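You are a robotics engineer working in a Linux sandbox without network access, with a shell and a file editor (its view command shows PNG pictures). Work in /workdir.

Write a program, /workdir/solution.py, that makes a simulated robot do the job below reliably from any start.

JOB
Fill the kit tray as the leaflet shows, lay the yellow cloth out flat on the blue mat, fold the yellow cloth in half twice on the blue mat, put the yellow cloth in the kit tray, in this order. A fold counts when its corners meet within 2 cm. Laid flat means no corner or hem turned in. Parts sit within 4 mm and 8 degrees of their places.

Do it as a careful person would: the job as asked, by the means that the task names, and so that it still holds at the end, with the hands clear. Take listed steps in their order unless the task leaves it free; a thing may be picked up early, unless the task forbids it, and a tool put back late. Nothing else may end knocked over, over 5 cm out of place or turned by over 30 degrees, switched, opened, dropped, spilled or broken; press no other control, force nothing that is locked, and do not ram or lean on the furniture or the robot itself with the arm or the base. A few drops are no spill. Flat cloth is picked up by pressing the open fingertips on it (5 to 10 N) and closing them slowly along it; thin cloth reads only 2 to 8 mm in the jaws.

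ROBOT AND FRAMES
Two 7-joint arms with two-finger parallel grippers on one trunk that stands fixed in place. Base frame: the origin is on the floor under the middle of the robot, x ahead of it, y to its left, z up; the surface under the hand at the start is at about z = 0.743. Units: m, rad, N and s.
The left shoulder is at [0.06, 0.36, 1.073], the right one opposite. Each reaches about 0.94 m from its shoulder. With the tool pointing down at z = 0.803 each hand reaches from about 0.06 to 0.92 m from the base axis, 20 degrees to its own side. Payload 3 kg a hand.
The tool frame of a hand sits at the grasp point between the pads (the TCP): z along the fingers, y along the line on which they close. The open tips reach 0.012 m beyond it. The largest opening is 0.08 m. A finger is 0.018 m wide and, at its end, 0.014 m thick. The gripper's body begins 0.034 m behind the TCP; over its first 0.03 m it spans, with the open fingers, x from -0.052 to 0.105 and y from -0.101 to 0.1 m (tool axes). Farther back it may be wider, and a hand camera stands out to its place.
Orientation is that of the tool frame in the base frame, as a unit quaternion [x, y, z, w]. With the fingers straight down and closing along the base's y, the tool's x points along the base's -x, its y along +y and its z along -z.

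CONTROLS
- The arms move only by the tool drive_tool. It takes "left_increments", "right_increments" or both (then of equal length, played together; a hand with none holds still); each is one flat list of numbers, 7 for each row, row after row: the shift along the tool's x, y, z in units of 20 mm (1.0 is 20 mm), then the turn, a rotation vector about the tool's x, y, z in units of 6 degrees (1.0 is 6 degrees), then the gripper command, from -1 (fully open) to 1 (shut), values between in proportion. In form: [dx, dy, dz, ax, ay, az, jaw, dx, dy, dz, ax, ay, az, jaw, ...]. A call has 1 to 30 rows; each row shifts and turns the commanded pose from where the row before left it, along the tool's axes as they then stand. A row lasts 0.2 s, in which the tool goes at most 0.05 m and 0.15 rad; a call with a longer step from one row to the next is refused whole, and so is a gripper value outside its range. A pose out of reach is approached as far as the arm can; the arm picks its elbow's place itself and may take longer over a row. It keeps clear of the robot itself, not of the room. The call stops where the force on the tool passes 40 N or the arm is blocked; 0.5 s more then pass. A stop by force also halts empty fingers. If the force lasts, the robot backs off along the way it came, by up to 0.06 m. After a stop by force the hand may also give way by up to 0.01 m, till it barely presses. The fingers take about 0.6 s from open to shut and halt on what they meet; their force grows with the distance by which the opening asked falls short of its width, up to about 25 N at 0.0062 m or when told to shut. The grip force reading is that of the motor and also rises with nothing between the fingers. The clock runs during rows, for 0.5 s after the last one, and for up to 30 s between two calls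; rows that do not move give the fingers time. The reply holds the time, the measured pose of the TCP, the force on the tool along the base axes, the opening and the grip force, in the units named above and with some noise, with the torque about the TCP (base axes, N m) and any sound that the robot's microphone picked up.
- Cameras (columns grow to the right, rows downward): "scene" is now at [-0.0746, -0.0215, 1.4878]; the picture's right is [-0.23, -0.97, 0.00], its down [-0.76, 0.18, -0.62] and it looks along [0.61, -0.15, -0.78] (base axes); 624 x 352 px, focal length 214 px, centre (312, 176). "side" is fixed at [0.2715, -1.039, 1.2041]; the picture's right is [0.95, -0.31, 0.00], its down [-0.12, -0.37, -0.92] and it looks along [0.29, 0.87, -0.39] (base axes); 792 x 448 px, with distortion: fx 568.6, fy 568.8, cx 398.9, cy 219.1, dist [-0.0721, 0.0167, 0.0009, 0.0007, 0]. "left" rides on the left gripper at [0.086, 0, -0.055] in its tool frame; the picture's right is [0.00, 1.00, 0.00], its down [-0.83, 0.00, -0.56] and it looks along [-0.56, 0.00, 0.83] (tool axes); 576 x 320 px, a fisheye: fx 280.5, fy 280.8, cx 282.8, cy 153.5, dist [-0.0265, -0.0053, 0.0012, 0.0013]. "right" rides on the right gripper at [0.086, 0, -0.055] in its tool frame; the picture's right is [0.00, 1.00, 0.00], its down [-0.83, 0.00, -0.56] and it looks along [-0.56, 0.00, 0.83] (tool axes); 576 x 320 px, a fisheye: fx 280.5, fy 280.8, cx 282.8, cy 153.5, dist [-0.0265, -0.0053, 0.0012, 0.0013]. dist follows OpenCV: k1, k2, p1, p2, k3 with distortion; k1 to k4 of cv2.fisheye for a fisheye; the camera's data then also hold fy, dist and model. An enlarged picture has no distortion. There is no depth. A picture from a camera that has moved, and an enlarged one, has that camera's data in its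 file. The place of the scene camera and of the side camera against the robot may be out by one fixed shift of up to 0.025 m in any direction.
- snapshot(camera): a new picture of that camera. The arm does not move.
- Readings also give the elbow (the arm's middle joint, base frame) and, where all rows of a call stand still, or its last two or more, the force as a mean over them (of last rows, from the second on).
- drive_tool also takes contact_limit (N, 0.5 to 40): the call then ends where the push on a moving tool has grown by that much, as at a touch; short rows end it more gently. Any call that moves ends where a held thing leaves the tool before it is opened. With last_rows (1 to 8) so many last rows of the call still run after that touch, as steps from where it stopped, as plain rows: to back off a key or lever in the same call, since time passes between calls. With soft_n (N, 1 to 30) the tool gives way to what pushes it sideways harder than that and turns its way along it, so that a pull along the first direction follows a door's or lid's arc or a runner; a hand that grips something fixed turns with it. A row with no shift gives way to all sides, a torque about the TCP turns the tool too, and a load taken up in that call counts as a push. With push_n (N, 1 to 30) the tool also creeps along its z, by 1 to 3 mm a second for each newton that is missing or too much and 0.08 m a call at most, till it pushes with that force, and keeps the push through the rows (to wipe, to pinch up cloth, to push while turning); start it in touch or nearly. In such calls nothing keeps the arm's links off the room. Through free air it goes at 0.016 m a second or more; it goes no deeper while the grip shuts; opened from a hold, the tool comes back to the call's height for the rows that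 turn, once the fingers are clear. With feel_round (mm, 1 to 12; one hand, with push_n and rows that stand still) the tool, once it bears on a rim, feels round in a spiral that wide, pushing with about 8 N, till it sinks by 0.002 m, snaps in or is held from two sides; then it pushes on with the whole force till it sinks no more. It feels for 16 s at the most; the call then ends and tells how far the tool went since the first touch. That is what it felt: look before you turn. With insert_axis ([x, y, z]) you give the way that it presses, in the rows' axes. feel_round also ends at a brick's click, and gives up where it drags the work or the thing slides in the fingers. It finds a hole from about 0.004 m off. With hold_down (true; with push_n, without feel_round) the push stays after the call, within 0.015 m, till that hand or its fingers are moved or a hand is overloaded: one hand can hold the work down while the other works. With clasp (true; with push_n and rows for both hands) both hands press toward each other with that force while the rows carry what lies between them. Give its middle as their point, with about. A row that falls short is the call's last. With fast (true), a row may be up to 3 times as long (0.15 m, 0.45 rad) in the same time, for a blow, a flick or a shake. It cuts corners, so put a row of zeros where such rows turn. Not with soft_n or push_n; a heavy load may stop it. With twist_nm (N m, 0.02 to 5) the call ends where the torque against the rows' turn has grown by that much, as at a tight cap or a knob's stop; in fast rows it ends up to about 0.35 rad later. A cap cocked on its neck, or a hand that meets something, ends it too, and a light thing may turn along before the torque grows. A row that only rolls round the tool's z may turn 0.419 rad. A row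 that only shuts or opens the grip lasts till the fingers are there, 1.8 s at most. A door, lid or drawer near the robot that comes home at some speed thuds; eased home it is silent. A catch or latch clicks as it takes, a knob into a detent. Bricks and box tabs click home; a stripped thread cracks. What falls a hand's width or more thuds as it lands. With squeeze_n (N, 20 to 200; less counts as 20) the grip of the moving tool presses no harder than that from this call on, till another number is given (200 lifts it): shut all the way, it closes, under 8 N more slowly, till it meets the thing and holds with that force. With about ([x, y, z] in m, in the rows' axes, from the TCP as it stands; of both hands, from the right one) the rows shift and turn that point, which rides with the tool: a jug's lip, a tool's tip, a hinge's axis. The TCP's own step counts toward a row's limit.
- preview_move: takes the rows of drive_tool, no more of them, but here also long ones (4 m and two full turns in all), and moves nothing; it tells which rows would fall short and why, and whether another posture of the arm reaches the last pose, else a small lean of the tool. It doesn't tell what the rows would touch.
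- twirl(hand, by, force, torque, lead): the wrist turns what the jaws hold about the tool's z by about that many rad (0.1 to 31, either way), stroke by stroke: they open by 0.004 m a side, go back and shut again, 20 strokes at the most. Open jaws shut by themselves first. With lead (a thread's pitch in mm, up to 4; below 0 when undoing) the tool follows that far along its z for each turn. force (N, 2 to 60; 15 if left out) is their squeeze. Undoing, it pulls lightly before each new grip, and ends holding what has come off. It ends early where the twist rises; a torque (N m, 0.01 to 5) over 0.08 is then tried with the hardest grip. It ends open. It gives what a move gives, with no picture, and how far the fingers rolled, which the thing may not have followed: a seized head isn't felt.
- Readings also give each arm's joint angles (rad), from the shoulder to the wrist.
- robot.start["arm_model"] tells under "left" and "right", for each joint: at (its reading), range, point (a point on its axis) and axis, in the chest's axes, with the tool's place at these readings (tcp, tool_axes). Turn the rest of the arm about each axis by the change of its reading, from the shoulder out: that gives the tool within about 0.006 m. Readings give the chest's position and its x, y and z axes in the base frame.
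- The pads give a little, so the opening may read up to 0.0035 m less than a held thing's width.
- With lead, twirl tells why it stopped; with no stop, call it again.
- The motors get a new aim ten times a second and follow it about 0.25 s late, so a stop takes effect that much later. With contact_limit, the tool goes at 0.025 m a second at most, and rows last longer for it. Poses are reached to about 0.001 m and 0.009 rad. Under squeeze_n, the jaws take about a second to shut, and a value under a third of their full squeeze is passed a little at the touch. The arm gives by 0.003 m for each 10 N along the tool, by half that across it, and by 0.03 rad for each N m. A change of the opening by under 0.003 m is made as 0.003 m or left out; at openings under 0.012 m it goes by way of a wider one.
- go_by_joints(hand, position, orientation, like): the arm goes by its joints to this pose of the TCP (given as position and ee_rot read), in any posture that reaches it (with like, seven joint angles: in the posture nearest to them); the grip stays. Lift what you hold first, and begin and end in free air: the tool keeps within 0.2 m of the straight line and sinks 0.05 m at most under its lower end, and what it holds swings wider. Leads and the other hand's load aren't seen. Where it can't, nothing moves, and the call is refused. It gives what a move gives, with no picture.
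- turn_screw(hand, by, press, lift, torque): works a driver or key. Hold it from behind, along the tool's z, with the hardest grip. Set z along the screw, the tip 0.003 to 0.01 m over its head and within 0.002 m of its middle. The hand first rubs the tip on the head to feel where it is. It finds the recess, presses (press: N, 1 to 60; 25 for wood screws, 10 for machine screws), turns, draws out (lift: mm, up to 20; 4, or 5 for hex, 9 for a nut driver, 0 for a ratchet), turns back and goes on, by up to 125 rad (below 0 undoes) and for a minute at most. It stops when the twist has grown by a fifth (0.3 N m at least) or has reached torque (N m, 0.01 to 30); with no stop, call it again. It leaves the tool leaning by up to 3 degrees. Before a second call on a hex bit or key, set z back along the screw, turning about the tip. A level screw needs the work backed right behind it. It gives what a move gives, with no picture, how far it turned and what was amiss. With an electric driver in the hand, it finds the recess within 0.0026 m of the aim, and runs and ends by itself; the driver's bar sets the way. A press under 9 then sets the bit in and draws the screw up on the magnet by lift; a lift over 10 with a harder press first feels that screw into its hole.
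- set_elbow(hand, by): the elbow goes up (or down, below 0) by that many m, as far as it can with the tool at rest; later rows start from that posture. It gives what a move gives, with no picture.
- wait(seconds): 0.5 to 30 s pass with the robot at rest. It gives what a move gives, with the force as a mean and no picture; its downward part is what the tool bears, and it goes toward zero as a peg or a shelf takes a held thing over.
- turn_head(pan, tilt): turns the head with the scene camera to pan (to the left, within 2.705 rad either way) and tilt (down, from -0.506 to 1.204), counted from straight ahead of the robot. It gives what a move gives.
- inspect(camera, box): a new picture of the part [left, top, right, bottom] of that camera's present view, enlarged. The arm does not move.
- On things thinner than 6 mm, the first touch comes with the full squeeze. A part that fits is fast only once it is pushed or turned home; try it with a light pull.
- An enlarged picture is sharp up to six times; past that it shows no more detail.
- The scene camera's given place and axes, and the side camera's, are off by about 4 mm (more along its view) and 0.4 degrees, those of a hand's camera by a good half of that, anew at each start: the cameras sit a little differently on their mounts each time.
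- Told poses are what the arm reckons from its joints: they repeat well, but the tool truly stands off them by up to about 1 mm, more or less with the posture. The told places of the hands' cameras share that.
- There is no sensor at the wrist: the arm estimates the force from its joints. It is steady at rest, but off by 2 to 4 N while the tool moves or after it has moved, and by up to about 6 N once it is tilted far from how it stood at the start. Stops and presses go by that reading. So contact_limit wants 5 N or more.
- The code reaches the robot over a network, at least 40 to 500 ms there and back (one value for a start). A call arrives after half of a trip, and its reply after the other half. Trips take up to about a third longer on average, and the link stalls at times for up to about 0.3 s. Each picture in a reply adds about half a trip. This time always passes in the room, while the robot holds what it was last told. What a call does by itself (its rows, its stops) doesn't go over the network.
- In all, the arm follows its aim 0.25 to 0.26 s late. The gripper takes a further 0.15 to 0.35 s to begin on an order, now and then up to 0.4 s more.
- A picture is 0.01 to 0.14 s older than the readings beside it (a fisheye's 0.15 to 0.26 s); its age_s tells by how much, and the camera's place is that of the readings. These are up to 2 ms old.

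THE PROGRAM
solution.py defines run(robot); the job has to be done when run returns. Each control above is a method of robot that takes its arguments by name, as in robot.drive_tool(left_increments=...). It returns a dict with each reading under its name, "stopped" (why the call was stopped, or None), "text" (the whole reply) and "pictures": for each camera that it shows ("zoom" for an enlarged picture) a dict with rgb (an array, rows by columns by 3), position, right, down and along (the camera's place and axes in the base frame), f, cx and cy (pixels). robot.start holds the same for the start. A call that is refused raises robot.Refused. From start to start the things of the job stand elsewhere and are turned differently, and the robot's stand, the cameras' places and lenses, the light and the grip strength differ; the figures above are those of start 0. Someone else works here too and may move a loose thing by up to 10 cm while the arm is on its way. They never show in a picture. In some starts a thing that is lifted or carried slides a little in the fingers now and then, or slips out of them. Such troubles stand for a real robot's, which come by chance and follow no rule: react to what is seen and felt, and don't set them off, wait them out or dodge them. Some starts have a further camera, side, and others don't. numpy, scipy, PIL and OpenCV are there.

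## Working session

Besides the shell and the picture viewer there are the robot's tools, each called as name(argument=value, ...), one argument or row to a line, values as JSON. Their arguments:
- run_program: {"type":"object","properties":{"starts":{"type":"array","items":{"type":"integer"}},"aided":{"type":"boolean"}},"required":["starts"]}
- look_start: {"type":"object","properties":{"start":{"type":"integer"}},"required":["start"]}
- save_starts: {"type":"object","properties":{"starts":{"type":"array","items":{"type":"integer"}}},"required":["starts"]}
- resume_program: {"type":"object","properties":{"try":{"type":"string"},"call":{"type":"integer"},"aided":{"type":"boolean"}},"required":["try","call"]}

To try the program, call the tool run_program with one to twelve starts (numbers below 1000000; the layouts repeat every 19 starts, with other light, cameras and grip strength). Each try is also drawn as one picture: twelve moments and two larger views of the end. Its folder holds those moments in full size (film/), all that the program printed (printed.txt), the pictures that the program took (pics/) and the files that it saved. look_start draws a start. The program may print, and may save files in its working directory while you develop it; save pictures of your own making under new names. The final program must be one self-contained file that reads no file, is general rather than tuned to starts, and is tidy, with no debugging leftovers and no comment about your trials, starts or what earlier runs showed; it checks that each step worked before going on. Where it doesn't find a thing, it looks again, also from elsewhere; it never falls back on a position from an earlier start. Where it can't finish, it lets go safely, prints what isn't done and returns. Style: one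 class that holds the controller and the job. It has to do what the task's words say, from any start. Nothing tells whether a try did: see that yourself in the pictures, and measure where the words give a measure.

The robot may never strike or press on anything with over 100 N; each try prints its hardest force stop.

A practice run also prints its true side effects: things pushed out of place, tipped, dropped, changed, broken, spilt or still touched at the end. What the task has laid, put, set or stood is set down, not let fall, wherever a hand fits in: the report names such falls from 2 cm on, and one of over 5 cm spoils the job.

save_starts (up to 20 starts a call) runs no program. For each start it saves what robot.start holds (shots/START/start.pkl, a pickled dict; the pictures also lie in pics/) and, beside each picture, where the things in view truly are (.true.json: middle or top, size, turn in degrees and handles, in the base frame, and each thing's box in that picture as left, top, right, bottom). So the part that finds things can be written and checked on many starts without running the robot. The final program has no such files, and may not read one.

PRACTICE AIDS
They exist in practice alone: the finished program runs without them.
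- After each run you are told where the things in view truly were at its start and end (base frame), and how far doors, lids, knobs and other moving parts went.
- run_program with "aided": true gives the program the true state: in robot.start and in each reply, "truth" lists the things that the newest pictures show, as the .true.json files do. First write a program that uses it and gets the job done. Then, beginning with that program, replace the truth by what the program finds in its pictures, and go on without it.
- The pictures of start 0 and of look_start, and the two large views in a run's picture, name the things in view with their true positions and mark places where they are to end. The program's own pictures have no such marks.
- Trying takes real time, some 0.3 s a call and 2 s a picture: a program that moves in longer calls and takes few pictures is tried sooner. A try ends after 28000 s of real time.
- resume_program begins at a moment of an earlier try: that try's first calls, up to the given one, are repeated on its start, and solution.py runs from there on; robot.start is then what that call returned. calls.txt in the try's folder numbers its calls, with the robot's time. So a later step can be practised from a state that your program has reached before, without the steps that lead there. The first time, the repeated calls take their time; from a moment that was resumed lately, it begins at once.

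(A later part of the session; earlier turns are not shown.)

```bash
cd /workdir; ls dev; wc -l dev/job.py dev/cloth.py dev/top.py; cat dev/mock.py; cat dev/d6.py; cat dev/mk.sh
```

```text
020_start0.png
020_start7.png
an1.py
an2.py
av.py
bal.py
base.py
chain.py
chook.py
chroma.py
cloth.py
cloth_old.py
cloth_old10.py
cloth_old11.py
cloth_old12.py
cloth_old13.py
cloth_old2.py
cloth_old3.py
cloth_old4.py
cloth_old5.py
cloth_old6.py
cloth_old7.py
cloth_old8.py
cloth_old9.py
crops.py
d1.py
d2.py
d3.py
d4.py
d5.py
d6.py
e1.py
e10.py
e11.py
e12.py
e13.py
e14.py
e15.py
e16.py
e17.py
e18.py
e2.py
e3.py
e4.py
e5.py
e6.py
e7.py
e8.py
e9.py
ed.py
ev.sh
f2v.py
fb.py
folds.py
foldsheet.py
fx.py
hook.py
job.py
job_old11.py
job_old13.py
job_old4.py
job_old6.py
last.sh
layouts.txt
lf.py
m.png
m1.png
m2.png
mk.sh
mkr.sh
mock.py
mont.py
pm.py
rack.py
res.sh
row.py
sheet.py
st.py
summ.py
t1.py
t2.py
t3.py
tile.py
tiles.py
top.py
unf.py
views.py
vs.py
vw.sh
y.py
z.py
zoomv.py
  661 dev/job.py
  657 dev/cloth.py
   41 dev/top.py
 1359 total
import sys,pickle,numpy as np
from scipy.spatial.transform import Rotation as R
src=open('/workdir/dev/job.py').read()+open('/workdir/dev/cloth.py').read()+open('/workdir/dev/top.py').read()
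exec(src)
class Mock:
    class Refused(Exception): pass
    def __init__(s):
        s.p={'left':np.array([.5,.3,1.]),'right':np.array([.5,-.3,1.])}; s.q={h:R.from_quat([0,1,0,0]) for h in HANDS}; s.w={h:.08 for h in HANDS}; s.t=0; s.start=s.rep()
    def rep(s):
        d={'stopped':None,'text':'every row is in reach','time':s.t}
        for h in HANDS: d.update({h+'_position':s.p[h].tolist(),h+'_ee_rot':s.q[h].as_quat().tolist(),h+'_gripper_width':s.w[h],h+'_joint angles':[0]*7})
        return d
    def drive_tool(s,**k):
        for h in HANDS:
            rows=np.array(k.get(h+'_increments',[])).reshape(-1,7); assert len(rows)<=30
            for r in rows:
                lim=3 if k.get('fast') else 1
                assert np.linalg.norm(r[:3])*.02<=.0501*lim and np.linalg.norm(r[3:6])*np.radians(6)<=.1501*lim,r
                s.p[h]=s.p[h]+s.q[h].apply(r[:3]*.02); s.q[h]=s.q[h]*R.from_rotvec(r[3:6]*np.radians(6)); s.w[h]=max((1-r[6])*.04,.0035)
        s.t+=.2*max(len(k.get(h+'_increments',[])) for h in HANDS)/7+.7
        if V: print(round(s.t,1),np.round(s.p['left'],3),np.round(s.p['right'],3),s.w)
        return s.rep()
    def preview_move(s,**k): return s.rep()
    def set_elbow(s,**k): return s.rep()
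    def go_by_joints(s,hand,position,orientation,like): s.p[hand]=np.array(position); s.q[hand]=R.from_quat(orientation); return s.rep()
V=len(sys.argv)>1
J=Job(Mock()); J.mat=np.array([.56,-.07]); J.tray=J.mat+[-.03,-.345]; J.tray_turn=0; J.debug=lambda t:print('dbg',t); J.arch_height=lambda *a:(.03,.03); J.find_tray=lambda:None
o=lambda r,n:pickle.load(open(f'/workdir/runs/{r}/o{n:02d}.pkl','rb'))['outline']
J.first_fold(o('111_start51',1)); J.put_down(); J.second_fold(o('111_start51',2)); J.put_down(); J.stow(o('153_start51',1)); J.put_down(); J.take_ridge=lambda *a:False; J.stow(o('153_start51',1)); print('ok',J.state['time'])
trace('spin','unfold','turn_over','smooth','unroll','first_fold','second_fold','stow','fetch')
_pe=Job.pinch_edge
def pinch_edge(J,hand,o,i,inset,yaw=None):
    if hand=='left':
        k=np.array(truth(J,'yellow cloth')['own_corners'])[:,:2]; best=None
        for q in k:
            d=np.linalg.norm(o-q,axis=1); j=int(np.argmin(d)); sc=J.bend(o)[1][j]-40*d[j]
            if d[j]<0.014 and J.clear('left',o[j]) and sc>0.1 and (best is None or sc>best[0]): best=(sc,j)
        if best: i=best[1]; inset=0.027
    return _pe(J,hand,o,i,inset,yaw)
Job.pinch_edge=pinch_edge
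def dev(J):
    clear_parts(J); J.t0=J.state['time']; print('RES start t',int(J.t0),'c',J.ncall)
    _fl=J.flatness
    def fl(o):
        if J.state['time']>J.t0+CAP-120 and J.share(o)<0.8 or J.state['time']>J.t0+CAP+60: raise LookupError('time')
        r=_fl(o)
        return 0.95 if J.state['time']>J.t0+CAP-60 and J.share(o)>0.89 and J.on_mat(o) and J.square(o)[1].max()<0.016 else r
    J.flatness=fl
    try:
        while True: print('RES done' if J.fold_and_stow(J.lay_flat()) else 'RES redo')
    except LookupError as e: print('Not done',e)
CAP=480
cd /workdir/dev; cat job.py cloth.py top.py hook.py chook.py fx.py $1.py > /workdir/solution.py; python3 -m py_compile /workdir/solution.py
```

```bash
cd /workdir; cat dev/cloth.py | head -520
```

```text
    # ------------------------------------------------------------------ seeing the cloth

    def outline(self, picture, centre):
        """The cloth's outline as points 2 mm apart, anticlockwise; None where no cloth is seen."""
        grid = self.grid(centre, 0.38, 0.001)
        mask = np.uint8(self.plan(picture, grid, CLOTH_TOP, self.tint(picture['rgb'], 'yellow')) > 0.5)
        mask = cv2.morphologyEx(cv2.morphologyEx(mask, cv2.MORPH_CLOSE, np.ones((3, 3))), cv2.MORPH_OPEN, np.ones((3, 3)))
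        contours = cv2.findContours(mask, cv2.RETR_EXTERNAL, cv2.CHAIN_APPROX_NONE)[0]
        cells = max(contours, key=cv2.contourArea)[:, 0] if contours else None
        if cells is None or cv2.contourArea(cells) < 3000:
            return None
        points = grid[cells[:, 1], cells[:, 0]]
        points = sum(np.roll(points, k, axis=0) for k in range(-2, 3)) / 5
        points = np.vstack([points, points[:1]])
        run = np.r_[0, np.cumsum(np.linalg.norm(np.diff(points, axis=0), axis=1))]
        points = np.stack([np.interp(np.arange(0, run[-1], 0.002), run, column) for column in points.T], 1)
        return points if cv2.contourArea(np.float32(points), True) > 0 else points[::-1]

    def see_cloth(self, hand='right', offset=(0.0, 0.02)):
        spot = self.mat + offset
        return self.outline(self.overview(hand, spot, CLOTH_BOX, 0.52), spot)

    def bend(self, outline, span=12):
        """For each point of the outline: the way into the cloth, and how sharply it turns outward there."""
        ahead, back = (self.unit(np.roll(outline, k, axis=0) - outline) for k in (-span, span))
        inward = self.unit(ahead - back) @ np.array([[0, 1], [-1, 0]])
        return inward, np.sum(inward * ahead, axis=1)

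    def tip(self, outline, standing_out):
        """The index of the outline's point that best joins standing out with being sharp."""
        return int(np.argmax(standing_out + 0.04 * self.bend(outline)[1]))

    def corners(self, outline, turn=0):
        """The indices of the points that stand out most to the near right, far right, far left and near left."""
        turn = self.nearest(cv2.minAreaRect(np.float32(outline))[2], turn, 90)
        return [int(np.argmax(outline @ self.heading(turn + angle))) for angle in (-135, -45, 45, 135)]

    def square(self, outline, turn=0):
        """Where the edges meet at the four corners, and by how much the cloth falls short of each."""
        points, missing = [], []
        for i in self.corners(outline, turn):
            lines = [cv2.fitLine(np.float32(np.roll(outline, -i, axis=0)[part]), cv2.DIST_L1, 0, 1e-5, 1e-3).ravel()
                     for part in (np.s_[18:48], np.s_[-48:-18])]
            ways = np.stack([lines[0][:2], -lines[1][:2]], 1)
            if abs(np.linalg.det(ways)) < 0.5:
                points.append(outline[i])
                missing.append(0.03)
                continue
            point = lines[0][2:] + lines[0][:2] * np.linalg.solve(ways, lines[1][2:] - lines[0][2:])[0]
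            out = self.unit(point - outline.mean(axis=0))
            points.append(point)
            missing.append(point @ out - (outline @ out).max())
        return np.array(points), np.array(missing)

    @staticmethod
    def sides(points):
        """The lengths of the right, far, left and near side."""
        return np.linalg.norm(np.roll(points, -1, axis=0) - points, axis=1)

    @staticmethod
    def share(outline):
        """The outline's area as a share of the flat cloth's."""
        return cv2.contourArea(np.float32(outline)) / SIDE ** 2

    def find_cloth(self, expected=None):
        """The outline, seen from above where it is expected, or else from above the mat and the rest of the table."""
        offsets = [(0, 0.02), (0.08, 0.3), (-0.1, 0.3), (0, -0.3), (0.1, 0.45)]
        for offset in offsets if expected is None else [expected - self.mat, *offsets]:
            for _ in range(2):
                hand = 'left' if offset[1] > 0.17 else 'right'
                self.use(hand)
                outline = self.see_cloth(hand, offset)
                if outline is None:
                    break
                middle = outline.mean(axis=0) - self.mat
                if np.abs(middle - offset).max() < 0.13:
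                    return outline
                offset = np.clip(middle, [-0.15, -0.35], [0.12, 0.45])
        raise LookupError('the cloth is not to be seen')

    # ------------------------------------------------------------------ handling the cloth

    @staticmethod
    def farthest(hand, y, z):
        """The greatest x that the hand reaches with its fingers down."""
        radius = np.sqrt(0.719 ** 2 - (z - 0.863) ** 2) + 0.07
        return SHOULDER[hand][0] + np.sqrt(max(radius ** 2 - (y - SHOULDER[hand][1]) ** 2, 0))

    def clear(self, hand, spots):
        """For each spot, whether the hand can pinch there: within its reach, on the table and off the tray."""
        return ((np.linalg.norm(spots - SHOULDER[hand], axis=-1) < 0.78) & (spots[..., 0] > self.mat[0] - 0.215)
                & ((np.abs(spots - self.tray) - np.array(TRAY_SIDES) / 2).max(axis=-1) > 0.06))

    def holds_cloth(self, *hands):
        return all(self.opening[hand] == 0 and 0.0008 < self.width(hand) < 0.014 for hand in hands)

    def pair(self, middle, apart, z, direction=90):
        """A leg for both hands side by side; direction is the way from the right one to the left one."""
        half = self.heading(direction) * apart / 2
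        reversed_ = self.heading(self.aim['right'][1][0]) @ (self.aim['left'][0] - self.aim['right'][0])[:2] < 0
        return {'left': dict(at=[*middle + half, z], yaw=direction - 180, roll=0),
                'right': dict(at=[*middle - half, z], yaw=direction - 180 * reversed_, roll=0)}

    def across(self, right, left, *jaws):
        """Grips for both hands at these spots, with the jaws closing across the line between them."""
        direction = self.nearest(self.angle(left - right), 90, 360)
        return {'left': (left, direction - 180, jaws[-1]), 'right': (right, direction - 180 * (direction > 150), jaws[0])}

    def apart(self):
        return float(np.linalg.norm(self.aim['left'][0] - self.aim['right'][0]))

    def touch(self, grips, high=(0, 0)):
        """Brings the fingertips down to just above the cloth.

        grips gives each hand its spot, yaw and opening; the hands roll by as many degrees as high is long,
        lifting the finger that stands toward it.
        """
        def leg(rise, least=0.0):
            return {hand: dict(at=[*spot + max(least - half, 0) * self.unit(spot - middle),
                                   TOUCH - MAT + self.floor(spot) + rise],
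                               yaw=yaw, pitch=0, roll=self.heading(yaw + 90) @ high, jaws=jaws)
                    for hand, (spot, yaw, jaws) in grips.items()}

        spots = np.array([grip[0] for grip in grips.values()])
        middle, half = spots.mean(axis=0), np.linalg.norm(spots[0] - spots[-1]) / 2
        for hand, wish in leg(0.15, 0.15).items():
            if abs(self.state[hand + '_joint angles'][2]) > 0.65:
                self.travel(hand, wish)
        return self.move({hand: self.raised(hand, 0.84) for hand in grips}, leg(0.13, 0.15), leg(0.04),
                         dict(leg(0.012), step=0.015), dict(leg(0.0025), step=0.004), step=0.05)

    def clench(self, hands, shift=(0, 0)):
        """Takes the load off the fingertips, shuts them on the ridge between them and tells whether they hold it."""
        self.move({hand: dict(at=self.aim[hand][0] + [0, 0, 0.001]) for hand in hands},
                  {hand: dict(jaws=0.0) for hand in hands},
                  {hand: dict(at=self.aim[hand][0] + [*shift, 0.001]) for hand in hands}, rest=3)
        jammed = [hand for hand in hands if self.width(hand) > 0.006]
        if jammed:
            print('jam', [self.width(hand) for hand in hands])
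            self.move({hand: dict(jaws=self.width(hand) + 0.004) for hand in jammed})
            self.move({hand: dict(jaws=0.0) for hand in jammed})
        return self.holds_cloth(*hands)

    def pinch(self, grips, left_open=0.014):
        """Presses the open fingertips on the cloth, closes them slowly along it and lifts the ridge a little."""
        if not self.touch(grips):
            return False
        for force in (9, 6):
            if self.move({**{hand: dict(jaws=self.width(hand)) for hand in grips}, 'rows': 1},
                         {**{hand: {} for hand in grips}, 'rows': 4},
                         {**{hand: dict(jaws=left_open) for hand in grips}, 'rows': 5}, rest=3, push_n=force):
                break
        self.clench(grips)
        self.move({hand: self.raised(hand, TOUCH + 0.03) for hand in grips}, step=0.015)
        return self.holds_cloth(*grips)

    def bite(self, grips, inward, force=7, lean=1.2):
        """Holds the cloth down with one finger at each spot and pushes its edge up against that one with the other.

        The hand follows the closing jaws so that the holding finger stays put, and all layers rise together.
        """
        def leg(rows, behind, opening):
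            return {**{hand: dict(at=[*spot - behind / 2 * inward, self.aim[hand][0][2]], jaws=opening)
                       for hand, (spot, _, _) in grips.items()}, 'rows': rows}

        jaws, last = grips['right'][2], 0.014
        if not self.touch({hand: (spot - inward * jaws / 2, yaw, jaws) for hand, (spot, yaw, _) in grips.items()},
                          lean * inward):
            return False
        for force in (force, 4, 4):
            rows = int((jaws - last) / 0.0033)
            each = (jaws - last) / max(rows, 1)
            if rows < 2 or self.move(leg(1, jaws, jaws), leg(4, jaws, jaws), leg(1, jaws, jaws - each),
                                     leg(rows - 1, last + each, last), leg(1, last, last), rest=2, push_n=force):
                break
            jaws = min(self.width(hand) for hand in grips)
        return self.clench(grips, 0.005 * inward)

    def land(self, hands, forward, layers, jaws=0.05):
        """Opens the jaws and strokes the upright edge forward and down with the rear finger of each hand."""
        spots = {hand: self.aim[hand][0][:2] for hand in hands}

        def leg(ahead, rise, **opening):
            return {hand: dict(at=[*spot + ahead * forward, TOUCH + layers * LAYER + rise], **opening)
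                    for hand, spot in spots.items()}

        self.move(leg(0, 0.003), dict(leg(0, 0.003, jaws=jaws), rows=1), dict(leg(0, 0.003), rows=3), leg(0.005, 0),
                  *[leg(jaws / 2 + ahead, rise) for ahead, rise in STROKE], step=0.005)
        self.move({**{hand: {} for hand in spots}, 'rows': 6}, push_n=5)
        self.move({hand: self.raised(hand, 0.9) for hand in spots}, step=0.03)

    def pinch_edge(self, hand, outline, i, inset, yaw=None):
        """Pinches the cloth at a point of its outline; where that takes nothing, farther in."""
        inward = self.bend(outline)[0][i]
        yaw = self.nearest(self.angle(inward) + 90, EASY_YAW[hand] if yaw is None else yaw)
        return any(self.pinch({hand: (outline[i] + (inset + deeper) * inward, yaw, PLEAT + deeper)})
                   for deeper in (0, 0.016, 0.03))

    def release(self, *hands, jaws=0.04):
        self.move({hand: dict(jaws=jaws) for hand in hands}, rest=1)
        self.move({hand: self.raised(hand, 0.85) for hand in hands}, step=0.025)

    def put_down(self):
        """Lowers what the hands hold onto the mat, opens them and takes them apart."""
        holding = [hand for hand in HANDS if self.holds_cloth(hand)]
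        if len(holding) == 1 and self.aim[holding[0]][0][2] > 0.83:
            self.use(holding[0])
            self.move({holding[0]: dict(at=[*self.mat + [-0.03, -0.02], 0.95])},
                      {holding[0]: dict(at=[*self.mat + [-0.03, 0.13], 0.82])})
        low = {hand: dict(at=[*self.aim[hand][0][:2], 0.775]) for hand in holding if self.aim[hand][0][2] > 0.776}
        if low:
            self.move(low, step=0.02, contact_limit=12)
        if holding or min(self.aim[hand][0][2] for hand in HANDS) < 0.84:
            self.release(*HANDS)
        self.part()

    def part(self):
        """Takes hands that stand close together up and away from each other."""
        for _ in range(3):
            if self.apart() > 0.25:
                return
            away = 0.07 * self.unit(self.aim['left'][0] - self.aim['right'][0])
            if self.move({hand: self.raised(hand, 0.83) for hand in HANDS},
                         {hand: dict(at=np.add(self.raised(hand, 0.87)['at'], sign * away), pitch=0)
                          for hand, sign in zip(HANDS, (1, -1))}, step=0.05):
                return
            for hand, side in zip(HANDS, (1, -1)):
                self.call('set_elbow', hand=hand, by=0.3)
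                self.move({hand: dict(at=self.aim[hand][0] + [0, 0.04 * side, 0.01])})

    def swing(self, legs):
        """Swings the hanging cloth out behind the hands and lays it down after them, so that nothing tucks under."""
        if not self.move(legs[0], step=0.05, rest=3):
            return False
        self.move(*[dict(leg, rows=1) for leg in legs[1:]], fast=True)
        for hand in legs[0]:
            if abs(self.state[hand + '_joint angles'][2]) > 0.8:
                self.call('set_elbow', hand=hand, by=0.3)
        return self.holds_cloth(*legs[0])

    def trail(self):
        """Lets the cloth hang from the left hand and lays it out at full length, to the left."""
        self.use('left')
        y = max(self.mat[1] - 0.15, -0.17)
        x = np.clip(self.mat[0] - 0.03, 0.46, self.farthest('left', y, TOUCH + TRAIL[0][1]))
        self.move({'left': self.raised('left', 0.95)}, step=0.05)
        return self.swing([{'left': dict(at=[x, y + along, TOUCH + rise], yaw=-90)} for along, rise in TRAIL])

    def lay(self, end, apart, length, direction=90, way=1):
        """Lays down what hangs by this length between the hands, so that they arrive at the end."""
        forward = way * self.heading(direction - 90)
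        return self.swing([self.pair(end - back * length * forward, apart, TOUCH + max(rise * length, 0.009), direction)
                           for back, rise in SWING])

    def spread(self, end, widest, length=0.29, way=1):
        """Lets the cloth hang between both hands, as taut as it gets up to the widest, and lays it down along x."""
        top = TOUCH + length
        far = min(self.farthest('left', end[1] + widest / 2, top), self.farthest('right', end[1] - widest / 2, top))
        end = np.array([min(end[0], far + 0.03 if way > 0 else far - length), end[1]])
        start, apart = end - [way * SWING[0][0] * length, 0], min(self.apart(), widest)
        left = self.aim['left'][0][:2]
        direction = self.nearest(self.angle(left - self.aim['right'][0][:2]), 90, 360)
        rise = [self.pair(left - self.apart() / 2 * self.heading(turn), self.apart(), z, turn)
< truncated 30 characters > zip(np.linspace(direction, min(direction, 105), 4), (0.78, 0.81, 0.85, 0.9))]
        if not self.move(*rise, self.pair(start, apart, top)):
            return False
        taut = not self.move(self.pair(start, widest, top), step=0.003, rest=1, contact_limit=5)
        print('apart', apart, self.apart(), taut)
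        return self.holds_cloth(*HANDS) and self.lay(end, self.apart() - 0.012 * taut, length, way=way)

    # ------------------------------------------------------------------ laying the cloth flat

    def fetch(self, outline):
        """Brings the cloth from the tray, or from beside it, to the middle of the mat."""
        spots = np.vstack([outline[::5] + share * (outline.mean(axis=0) - outline[::5]) for share in (0.25, 0.6, 0.9)])
        in_tray = np.abs(spots - self.tray - [CLOTH_PLACE, 0]).max(axis=1) < 0.055
        spots = spots[in_tray | self.clear('right', spots)]
        if not len(spots):
            raise LookupError('the cloth lies where no hand can pinch it')
        self.use('right')
        if self.pinch({'right': (spots[np.argmax(spots[:, 1])], 0, PLEAT)}):
            self.move({'right': self.raised('right', 1.12)}, step=0.03)
            self.move({'right': dict(at=[*self.mat + [-0.07, -0.05], 1.12])}, step=0.03)

    def far_tip(self, outline):
        """The index of the tip that lies farthest from the left hand, and each point's distance from that hand."""
        held = self.position('left')[:2]
        reach = np.linalg.norm(outline - held, axis=1)
        return self.tip(outline, reach * (outline[:, 1] < held[1])), reach

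    def take_corner(self, outline):
        """Hangs the cloth by one tip after the other till its length shows that the left hand has a corner."""
        askew = sum(np.abs(self.bend(outline, span)[1] - np.sqrt(0.5)) for span in (4, 12, 40))
        i = int(np.argmax(np.linalg.norm(outline - outline.mean(axis=0), axis=1) - askew + 9 * self.clear('left', outline)))
        for needed, inset in ((0.31, 0.027), (0.305, 0.027), (0.3, 0.027), (0.29, 0.048), (0.29, 0.027), (0.27, 0.027)):
            if not self.holds_cloth('left'):
                self.use('left')
                if not self.pinch_edge('left', outline, i, inset):
                    return None
            if not self.trail():
                return None
            outline = self.see_cloth(offset=(self.position('left')[0], 0.06) - self.mat)
            i, reach = self.far_tip(outline)
            print('length', reach[i])
            if reach[i] > needed:
                return outline
            self.release('left')
        return None

    def unfold(self, outline):
        """Stretches the cloth from corner to corner, so that a third corner shows, and spreads it by that one."""
        outline = self.take_corner(outline)
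        if outline is None:
            return False
        i, reach = self.far_tip(outline)
        j = max((i + 45) % len(outline), (i - 45) % len(outline), key=lambda j: reach[j])
        if not (self.pinch_edge('right', outline, j, 0.016) and self.spread(
                np.maximum(self.mat + [-0.1, 0.06], [0.42, -1]), min(self.apart() + 0.05, 0.35), 0.26, -1)):
            return False
        self.release('right')
        outline = self.see_cloth(offset=(-0.04, 0.0))
        i, held = self.tip(outline, outline[:, 0]), self.position('left')[:2]
        j = min((i + 20) % len(outline), (i - 20) % len(outline), key=lambda j: np.linalg.norm(outline[j] - held))
        direction = self.nearest(self.angle(held - outline[j]), 90, 360)
        if np.linalg.norm(held - outline[j]) < 0.14 or not 40 < direction < 180:
            return False
        self.move({'left': dict(yaw=min(direction, 155) - 180)})
        return (self.pinch_edge('right', outline, j, 0.016, min(direction, 155))
                and self.lay_out(min(self.apart() + 0.04, 0.24), 0.02))

    def lay_out(self, widest, aside=0.0):
        """Spreads the cloth on the mat by the hem that the hands hold, and strokes that hem flat."""
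        end = self.mat + [np.interp(self.mat[0], [0.46, 0.66], [0.14, 0.08]), aside]
        if not self.spread(end, widest):
            return False
        self.land(HANDS, self.heading(0), 1)
        return True

    def hem_grips(self, outline, side):
        """Grips a little way in from the ends of a side (right, far, left, near), and the way into the cloth."""
        left, right = np.roll(self.corners(outline), -side)[:2]
        inward = self.heading(self.angle(outline[right] - outline[left]) + 90)
        spots = [outline[i % len(outline)] + BITE * inward for i in (right - 12, left + 12)]
        return self.across(*spots, BITE + 0.013), inward

    def hem_in_reach(self, outline, side):
        grips, inward = self.hem_grips(outline, side)
        return abs(self.angle(inward)) < 67 and all(self.clear(hand, grip[0]) for hand, grip in grips.items())

    def best_hem(self, outline):
        """The side that is most like a whole hem with both its corners, or None."""
        scores = {}
        for side in range(4):
            first, last = np.roll(self.corners(outline), -side)[:2]
            edge = np.roll(outline, -first, axis=0)[:(last - first) % len(outline) + 1] - outline[first]
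            length, bow = np.linalg.norm(edge[-1]), np.abs(edge @ self.heading(self.angle(edge[-1]) + 90)).max()
            if 0.22 < length < 0.33 and bow < 0.035:
                scores[side] = min(length, 0.28) - 0.5 * bow + 0.02 * self.hem_in_reach(outline, side) - 0.01 * (side == 1)
        print('hems', {k: round(float(v), 3) for k, v in scores.items()})
        return max(scores, key=scores.get) if scores and self.share(outline) > 0.57 else None

    def spin(self, outline, side):
        """Presses on the middle of the cloth and slides it round on the mat till that side is the near one."""
        turn = -self.angle(self.hem_grips(outline, side)[1])
        self.use('right')
        if self.touch({'right': (outline.mean(axis=0), 30 - turn / 2, 0.08)}):
            middle = self.mat + [np.interp(self.mat[0], [0.46, 0.66], [0.03, -0.01]), 0.01]
            self.move({'right': {}, 'rows': 4},
                      {'right': dict(at=[*middle, self.aim['right'][0][2]], yaw=30 + turn / 2)}, step=0.01, push_n=5)
        self.move({'right': self.raised('right', 0.83)})

    def turn_over(self, outline, side):
        """Lifts the cloth by a hem and spreads it again; where the hands cannot take that hem, it is brought round."""
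        if self.hem_in_reach(outline, side) and self.bite(*self.hem_grips(outline, side)):
            self.lay_out(min(self.apart() + 0.015, 0.25))
        else:
            self.put_down()
            self.spin(outline, side)

    def unroll(self, outline, k):
        """Pushes a corner that lies turned in on top up and over with a fingertip, and presses it down."""
        points, missing = self.square(outline)
        out, flap = self.unit(points[k] - points.mean(axis=0)), max(missing[k], 0.022)
        hand = HANDS[k < 2]
        self.use(hand)
        yaw = self.nearest(self.angle(out), EASY_YAW[hand])
        if self.touch({hand: (points[k] - (2 * flap + 0.03) * out, yaw, 0.0)}):
            self.move(*[{hand: dict(at=[*points[k] - (inside * flap + 0.009) * out, TOUCH + rise * flap])}
                        for inside, rise in UNROLL], step=0.004)
            self.move({hand: {}, 'rows': 5}, push_n=6)
        self.move({hand: self.raised(hand, 0.83)})

    def smooth(self, outline, side):
        """Presses on the two far or near corners and draws them outward and apart."""
        right, left = self.square(outline)[0][[1, 2] if side > 0 else [0, 3]]
        direction, inset = self.angle(left - right), 0.02
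        along, out = self.heading(direction), self.heading(direction - 90 * side)
        if self.touch(self.across(right + inset * (along - out), left - inset * (along + out), 0.0)):
            middle, z, wide = (left + right) / 2, self.aim['left'][0][2], SIDE - inset - 0.004
            self.move({'left': {}, 'right': {}, 'rows': 5}, self.pair(middle, (self.apart() + wide) / 2, z, direction),
                      self.pair(middle, wide, z, direction), step=0.005, push_n=6)
        self.move({hand: self.raised(hand, 0.83) for hand in HANDS})

    def on_mat(self, outline):
        return bool(np.all(np.abs(outline - self.mat) < np.array(MAT_SIDES) / 2))

    def flatness(self, outline):
        """The least of the cloth's sides and diagonals, as a share of what it should be; 0 if a part is turned in."""
        points = outline[self.corners(outline)]
        missing = self.square(outline)[1]
        diagonals = np.linalg.norm(points[:2] - points[2:], axis=1)
        print('missing', np.round(missing * 1000), 'sides', np.round(self.sides(points) * 1000), np.round(diagonals * 1000))
        if not self.on_mat(outline) or self.share(outline) < 0.89 or np.any(missing >= TURNED_IN):
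            return 0.0
        return min(self.sides(points).min(), diagonals.min() / np.sqrt(2)) / SIDE

    def lay_flat(self):
        """Works on the cloth till it lies flat on the mat, and gives its outline."""
        tried, turns = set(), 0
        for _ in range(60):
            outline = self.find_cloth()
            flatness, (points, missing) = self.flatness(outline), self.square(outline)
            nearly = self.on_mat(outline) and self.share(outline) > 0.85 and self.sides(points).min() > 0.266
            to_do = [('corner', k) for k in range(4) if missing[k] >= TURNED_IN[k]]
            if len([k for _, k in to_do if k in (1, 2)]) == 0:
                to_do += [('hem', -1), ('hem', 1)]
            to_do = [step for step in to_do if nearly and step not in tried]
            if flatness > (0.945 if to_do else 0.92):
                return outline
            if to_do:
                tried.add(to_do[0])
                (self.unroll if to_do[0][0] == 'corner' else self.smooth)(outline, to_do[0][1])
                continue
            tried.clear()
            side = self.best_hem(outline)
            if side is not None and turns < (8 if self.share(outline) > 0.78 else 4):
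                turns += 1
                self.turn_over(outline, side)
            elif self.clear('left', outline).mean() > 0.25:
                turns = 0
                self.unfold(outline)
            else:
                self.fetch(outline)
            self.put_down()
        raise LookupError('the cloth could not be laid flat')

    # ------------------------------------------------------------------ folding and stowing

    def is_folded(self, outline, folds, slack=0.0):
        """Whether the outline is that of the cloth after so many folds with corners that meet."""
        width, length = sorted(cv2.minAreaRect(np.float32(outline))[1])
        full = self.share(outline) * SIDE ** 2 / (width * length)
        print('folded', folds, round(width, 4), round(length, 4), round(full, 3), np.round(self.square(outline)[1] * 1000), np.round(self.sides(self.square(outline)[0]) * 1000))
        if folds == 1:
            return 0.146 < width < 0.155 and 0.29 < length < 0.3035 and full > 0.945
        return width > 0.14 and length < 0.156 + slack and full > 0.94 - slack

    def leaning(self, hand, angle, forward):
        """The roll that leans the hand's wrist forward by the angle."""
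        return -angle * np.sign(self.heading(self.aim[hand][1][0] + 90) @ forward)

    def drape(self, hands, end, forward, turn, path=DRAPE):
        """Lifts the cloth by its fold till it hangs free, turns it, and draws it down so that it trails behind.

        On the way down the wrists lean forward as far as they can, so that the lowest layer does not fold on itself.
        """
        start = {hand: (self.aim[hand][0][:2], self.aim[hand][1][0]) for hand in hands}
        middle = np.mean([spot for spot, _ in start.values()], axis=0)

        def leg(place, rise, lean=0.0, share=1.0):
            return {hand: dict(at=[*place + np.linalg.norm(spot - middle) * self.heading(self.angle(spot - middle) + share * turn),
                                   TOUCH + rise], yaw=yaw + share * turn, roll=self.leaning(hand, lean, forward))
                    for hand, (spot, yaw) in start.items()}

        first, top = end - path[0][0] * forward, path[0][1]
        self.move(*[leg(middle + share * (first - middle), top, 0, share) for share in np.linspace(0, 1, 4)], step=0.03, rest=2)
        self.debug('up')
        if not self.holds_cloth(*hands):
            return False
        for angle in (25, 19, 12, 0):
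            legs = [leg(end - back * forward, rise, lean * angle) for back, rise, lean in path[1:]]
            if path is not LEANING or self.in_reach(*legs):
                break
        print('DBG lean', angle)
        if not self.move(*legs, step=0.03) and not self.state['stopped']:
            self.move(legs[-1], step=0.02)
        self.debug('down')
        return self.holds_cloth(*hands)

    def first_fold(self, outline):
        """Pinches the flat cloth along its middle line with both hands, so that its halves come to hang face to face."""
        near_right, far_right, far_left, near_left = self.square(outline)[0]
        right, left = (near_right + far_right) / 2, (near_left + far_left) / 2
        along, forward = self.unit(left - right), self.heading(STRIP_TURN + 90)
        if self.pinch(self.across(right + EDGE * along, left - EDGE * along, 0.05), 0.018):
            end = np.array([np.clip(self.mat[0] + 0.04, 0.53, 0.65), self.mat[1] + np.interp(self.mat[0], [0.61, 0.66], [0.075, 0.058])])
            if self.drape(HANDS, end, forward, STRIP_TURN + 180 - self.angle(along)):
                self.land(HANDS, forward, 2)

    def see_arch(self, foot, across):
        """The height, the width and the sideways offset of the opening that the right hand's camera sees in the hem."""
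        picture = self.picture('right', ARCH_BOX)
        sideways, up = np.meshgrid(np.arange(-45, 46) / 1000, np.arange(-15, 61) / 1000)
        points = np.dstack([foot + sideways[..., None] * across, MAT + up])
        rgb = cv2.remap(picture['rgb'], np.float32(self.project(picture, points)) - 0.5, None, cv2.INTER_LINEAR)
        hem = up[np.argmax(rgb[..., 0] > 1.5 * rgb[..., 2] + 12, axis=0), 0]
        hem -= (hem[:8].mean() + hem[-8:].mean()) / 2
        opening = sideways[0, hem >= hem.max() / 2]
        return hem.max(), len(opening) / 1000, opening.mean()

    def pinch_spine(self, edge, along):
        """Pinches both layers of the strip at its closed side with the left hand, and gives the spot or None."""
        for inset, least in ((0.008, TWO_LAYERS), (0.003, 0.0)):
            spot = edge - inset * along
            if self.pinch({'left': (spot, self.angle(along) - 180, 0.05)}, 0.018) and self.width('left') >= least:
                return spot
            self.move({'left': dict(at=[*spot, TOUCH + 0.004])}, step=0.015)
            self.release('left')
        return None
```

```bash
cd /workdir; sed -n 520,660p dev/cloth.py; cat dev/top.py; cat dev/fx.py
```

```text
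        return None

    def stretch(self, outline):
        """Presses on both ends of the strip and draws a ridge out of it."""
        near_right, far_right, far_left, near_left = self.square(outline, STRIP_TURN)[0]
        near, far = (near_right + near_left) / 2, (far_right + far_left) / 2
        direction = self.nearest(self.angle(near - far), 90, 360)
        inset = 0.03 * self.heading(direction)
        if self.touch(self.across(far + inset, near - inset, 0.06)):
            self.move({'left': {}, 'right': {}, 'rows': 5},
                      self.pair((near + far) / 2, SIDE - 0.056, self.aim['left'][0][2], direction), step=0.005, push_n=5)
        self.move({hand: self.raised(hand, 0.83) for hand in HANDS})

    def second_fold(self, outline):
        """Does the same across the strip. A pinch takes both layers only at the closed side, so the left hand
        draws that away till they rise as one steep arch, and the right hand takes the arch at the open side."""
        near_right, far_right, far_left, near_left = self.square(outline, STRIP_TURN)[0]
        forward = self.unit(far_right + far_left - near_right - near_left)
        direction = self.angle(forward) + 90
        along = self.heading(direction)
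        spot = (near_left + far_left) / 2

        def place(back, rise, ahead=0.0, **more):
            return dict(at=[*spot - back * along + ahead * forward, TOUCH + rise], **more)

        self.travel('right', place(0.25, 0.17, yaw=direction, pitch=15, jaws=0.06))
        spot = self.pinch_spine(spot, along)
        if spot is None:
            return
        self.move({'left': place(0, 0.04, pitch=14), 'right': place(0.173, 0.06, yaw=direction, pitch=15, roll=0)})
        for draw in (0.01, 0.007, 0.007, 0.008, 0.01, 0.012):
            spot = spot + draw * along
            self.move({'left': place(0, 0.04), 'right': place(0.173, 0.06)}, step=0.006, rest=2)
            height, width, offset = self.see_arch(spot - 0.14 * along, forward)
            print('arch', height, width, offset)
            if height > 0.005 and width < 0.012:
                height = max(height, 0.021)
            if height > 0.022 or height > 0.015 and width < 0.018 or height > 0.01 and abs(offset) > 0.02:
                break
        if height < 0.011 or abs(offset) > 0.02:
            return
        if not self.move({'right': place(0.127, 0.055, pitch=14)},
                         dict({'right': place(0.127, 0.007)}, step=0.01), step=0.02, rest=1):
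            return
        self.debug('in')
        self.move({'right': dict(jaws=0.02), 'rows': 7},
                  {'right': place(0.127, 0.011, -0.004, jaws=0.012, roll=self.leaning('right', -18, forward)), 'rows': 4}, rest=1)
        self.clench(['right'])
        self.debug('shut')
        self.move({'left': place(0, 0.08), 'right': place(0.129, 0.076, roll=0)}, step=0.015)
        end = np.array([np.clip(self.mat[0] + 0.03, 0.53, 0.62), max(self.mat[1], -0.13)])
        if self.holds_cloth(*HANDS) and self.drape(HANDS, end, forward, 0, LEANING):
            self.leave_ridge(forward, min(height - 0.016, 0.017))

    def leave_ridge(self, forward, higher):
        """Shifts the right hand's grip up the fold and bends that back, so that it stays standing as a low ridge."""
        spot = self.aim['right'][0][:2]

        def leg(ahead, rise, **jaws):
            return {'right': dict(at=[*spot + ahead * forward, TOUCH + rise], **jaws)}

        if higher > 0.003:
            self.move(leg(0, 0.008, jaws=0.013))
            self.move(leg(0, 0.008 + higher), leg(0, 0.008 + higher, jaws=0.0), step=0.005, rest=2)
            self.move(leg(0.7 * higher, 0.008 + 0.7 * higher), leg(higher + 0.002, 0.006), step=0.006)
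            self.debug('shut')
        self.move({hand: dict(roll=self.leaning(hand, -12, forward)) for hand in HANDS})
        self.move({hand: dict(jaws=0.03) for hand in HANDS}, {hand: dict(roll=0) for hand in HANDS})
        self.release(*HANDS, jaws=0.03)

    def take_ridge(self, spot, yaw):
        """Shuts the right hand, just above the mat, on the folded edge that stands up there; tells whether it has all layers."""
        def leg(rise, **more):
            return {'right': dict(at=[*spot, TOUCH + rise], **more)}

        if self.move(leg(0.1, yaw=yaw, pitch=0, roll=0, jaws=0.05), leg(0.045), dict(leg(0.005), step=0.01), step=0.05, rest=1):
            self.debug('in')
            self.move({'right': dict(jaws=0.012), 'rows': 7}, rest=1)
            self.clench(['right'])
            print('DBG ridge', self.width('right'))
            if self.holds_cloth('right') and self.width('right') >= FOUR_LAYERS:
                return True
        self.release('right')
        return False

    def stow(self, outline):
        """Takes the folded cloth by its closed edge and draws it over the rim into the tray."""
        self.find_tray()
        far_right, far_left = self.square(outline, STRIP_TURN)[0][1:3]
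        yaw = self.angle(far_left - far_right)
        inward, forward = self.heading(yaw + 90), self.heading(self.tray_turn - 90)
        edge = (far_right + far_left) / 2
        if not (self.take_ridge(edge + 0.011 * inward, yaw)
                or self.bite({'right': (edge + (BITE + 0.003) * inward, yaw, BITE + 0.015)}, inward, 9, 3.5)):
            return
        self.debug('shut')
        self.move({'right': dict(self.raised('right', TOUCH + 0.008), roll=0)}, step=0.004)
        end = self.tray + CLOTH_PLACE * self.heading(self.tray_turn) + 0.052 * forward
        if self.drape(['right'], end, forward, self.tray_turn - yaw, OVER_RIM):
            self.move({'right': dict(jaws=0.04)}, {'right': dict(at=[*end + 0.007 * forward, TOUCH + 0.008])}, step=0.005)
            self.move({'right': self.raised('right', 0.85)}, step=0.02)

    def in_tray(self, points):
        """The points' offsets from the middle of the tray's free part, ahead and to the left."""
        axes = np.stack([self.heading(self.tray_turn), self.heading(self.tray_turn + 90)], 1)
        return (points - self.tray) @ axes - [CLOTH_PLACE, 0]

    def after(self, step, outline):
        """Does a step on the cloth, lets go of it and gives its new outline."""
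        step(outline)
        self.put_down()
        return self.find_cloth()

    def fold_and_stow(self, outline):
        """Takes the flat cloth through both folds into the tray, and tells whether it lies there as it should."""
        outline = self.after(self.first_fold, outline)
        for _ in range(3):
            if not (self.on_mat(outline) and self.is_folded(outline, 1)):
                return False
            outline = self.after(self.second_fold, outline)
            if self.share(outline) < 0.33:
                break
            outline = self.after(self.stretch, outline)
        for _ in range(3):
            if not (self.on_mat(outline) and self.is_folded(outline, 2)):
                return False
            self.stow(outline)
            self.put_down()
            self.use('right')
            self.find_tray()
            outline = self.find_cloth(self.tray + [CLOTH_PLACE, 0])
            if np.abs(self.in_tray(outline)).max() < FREE + 0.004:
                return self.is_folded(outline, 3, 0.004)
        return False

    def pack_cloth(self):
        if not any(self.fold_and_stow(self.lay_flat()) for _ in range(8)):
            raise LookupError('the cloth did not stay folded')

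    # ------------------------------------------------------------------ the whole job

    def check_kit(self):
        """Makes sure that the parts still sit in their places."""
        self.use('right')
        self.find_tray()
        self.seated = [colour for colour in PARTS if self.is_seated(colour)]
        if len(self.seated) < len(PARTS):
            raise LookupError('not all parts sit in their places any more')

    def retire(self):
        """Sets down what the hands still hold and takes them clear."""
        for hand in HANDS:
            at = self.aim[hand][0]
            if self.holds_cloth(hand):
                self.move({hand: dict(at=[at[0], at[1], min(at[2], 0.775)])}, step=0.005, contact_limit=6)
                self.let_go(hand, 0.08)
        self.part()
        for hand in HANDS:
            self.use(hand)

    def work(self):
        steps = {'fill the tray': self.fill_tray, 'lay out, fold and stow the cloth': self.pack_cloth,
                 'check the tray': self.check_kit}
        try:
            self.use('right')
            self.find_mat()
            for name in list(steps):
                steps[name]()
                del steps[name]
        except (LookupError, self.robot.Refused) as trouble:
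            print(f'Not done: {"; ".join(steps)} ({trouble}).')
        try:
            self.retire()
        except self.robot.Refused as trouble:
            print(f'Not done: take the hands clear ({trouble}).')


def run(robot):
    Job(robot).work()
def _dbg(J,tag):
    k=own(J); hs=[h for h in HANDS if J.opening[h]==0 and J.aim[h][0][2]<1.0]; m=np.mean([J.position(h)[:2] for h in hs or HANDS],0)
    print('DBG',tag,[J.width(h) for h in hs],' | '.join('%d %d z%d'%(*(1000*(q[:2]-m)),1000*(q[2]-.744)) for q in k))
Job.debug=_dbg
_bi=Job.bite
def bite(J,grips,*a):
    r=_bi(J,grips,*a); print('pinch ->',r,[J.width(h) for h in grips]); return r
Job.bite=bite
_isf=Job.is_folded
def is_folded(J,o,n,*a):
    r=_isf(J,o,n,*a); g=gaps(J); wide=g[2]>200; g=g[:2] if n==1 else g[-1:]; print(f'RES f{n}','T' if r else 'F',g,'c',J.ncall)
    k=np.array(truth(J,'yellow cloth')['own_corners']); m=k[:,:2].mean(0); print('CORNERS',n,' | '.join('%d %d z%d'%(*(1000*(q[:2]-m)),1000*(q[2]-.744)) for q in k))
    if max(g)<60 and CLOSEUPS:
        P=J.square(o,STRIP_TURN if n<3 else -90)[0]
        for p in P[[0,1] if n==1 else [0]]: cpic(J,p,f'f{n}')
    return max(g)<=(30 if n==1 else 45) and (n>1 or wide)
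Job.is_folded=is_folded
_lf=Job.lay_flat
def lay_flat(J):
    o=_lf(J); t=truth(J,'yellow cloth'); print('RES flat',t['lies_open'],min(spread(t)[:4]),min(spread(t)[4:]),'t',int(J.state['time']),'c',J.ncall); return o
Job.lay_flat=lay_flat
CLOSEUPS=False
def cpic(J,p,tag,yaw=0):
    pic=J.close_look('right',[*p,0.748],yaw,J.steepest('right',p,0.64,0.8),jaws=0.08); t=truth(J,'yellow cloth'); J.nc=getattr(J,'nc',0)+1
    pickle.dump(dict(truth=t,tag=tag,p=p,view=J.nv,pic={**pic,'rgb':np.uint8(np.clip(pic['rgb'],0,255))}),open(f'c{J.nc:02d}.pkl','wb'))

def hf(J,tag,f):
    k=own(J); hs=[h for h in HANDS if J.aim[h][0][2]<1.0]; m=np.mean([J.position(h)[:2] for h in hs],0); a=(k[:,:2]-m)@f; b=(k[:,:2]-m)@J.heading(J.angle(f)+90); D=np.linalg.norm(k[:,None,:2]-k[None,:,:2],axis=2).max()
    o=getattr(J,'order',[0,1,2,3]); print('DBG',tag,'fwd',np.round(1000*a[o]),'side',np.round(1000*b[o]),'z',np.round(1000*(k[o,2]-.744)),'gap',round(1000*D),[J.width(h) for h in hs])
_dr=Job.drape
def drape(J,hands,end,forward,*a):
    J.fw=forward; return _dr(J,hands,end,forward,*a)
Job.drape=drape
_ff=Job.first_fold
def first_fold(J,o):
    k=own(J); J.top=list(np.argsort(k[:,0])[:2]); J.fw=None; return _ff(J,o)
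Job.first_fold=first_fold
_sf=Job.second_fold
def second_fold(J,o):
    k=own(J); f=J.heading(STRIP_TURN); J.fw=f; top=getattr(J,'top',[0,1]); low=[i for i in range(4) if i not in top]
    t=sorted(top,key=lambda i:-k[i,:2]@f); l=sorted(low,key=lambda i:-k[i,:2]@f); J.order=[t[0],l[0],l[1],t[1]]
    m=k[:,:2].mean(0); print('DBG strip fwd',np.round(1000*(k[J.order,:2]-m)@f),'side',np.round(1000*(k[J.order,:2]-m)@J.heading(STRIP_TURN+90)),'z',np.round(1000*(k[J.order,2]-.744)))
    _sf(J,o); hf(J,'landed',J.fw)
Job.second_fold=second_fold
def debug(J,tag):
    if tag=='arch': return
    if tag!='in': hf(J,tag,J.fw if J.fw is not None else J.heading(0))
    if tag in('in','shut') or tag=='down' and J.width('right')>0.0026: prof(J,f"{tag} {J.width('right')}",['right'],(183,90,383,290))
Job.debug=debug
```

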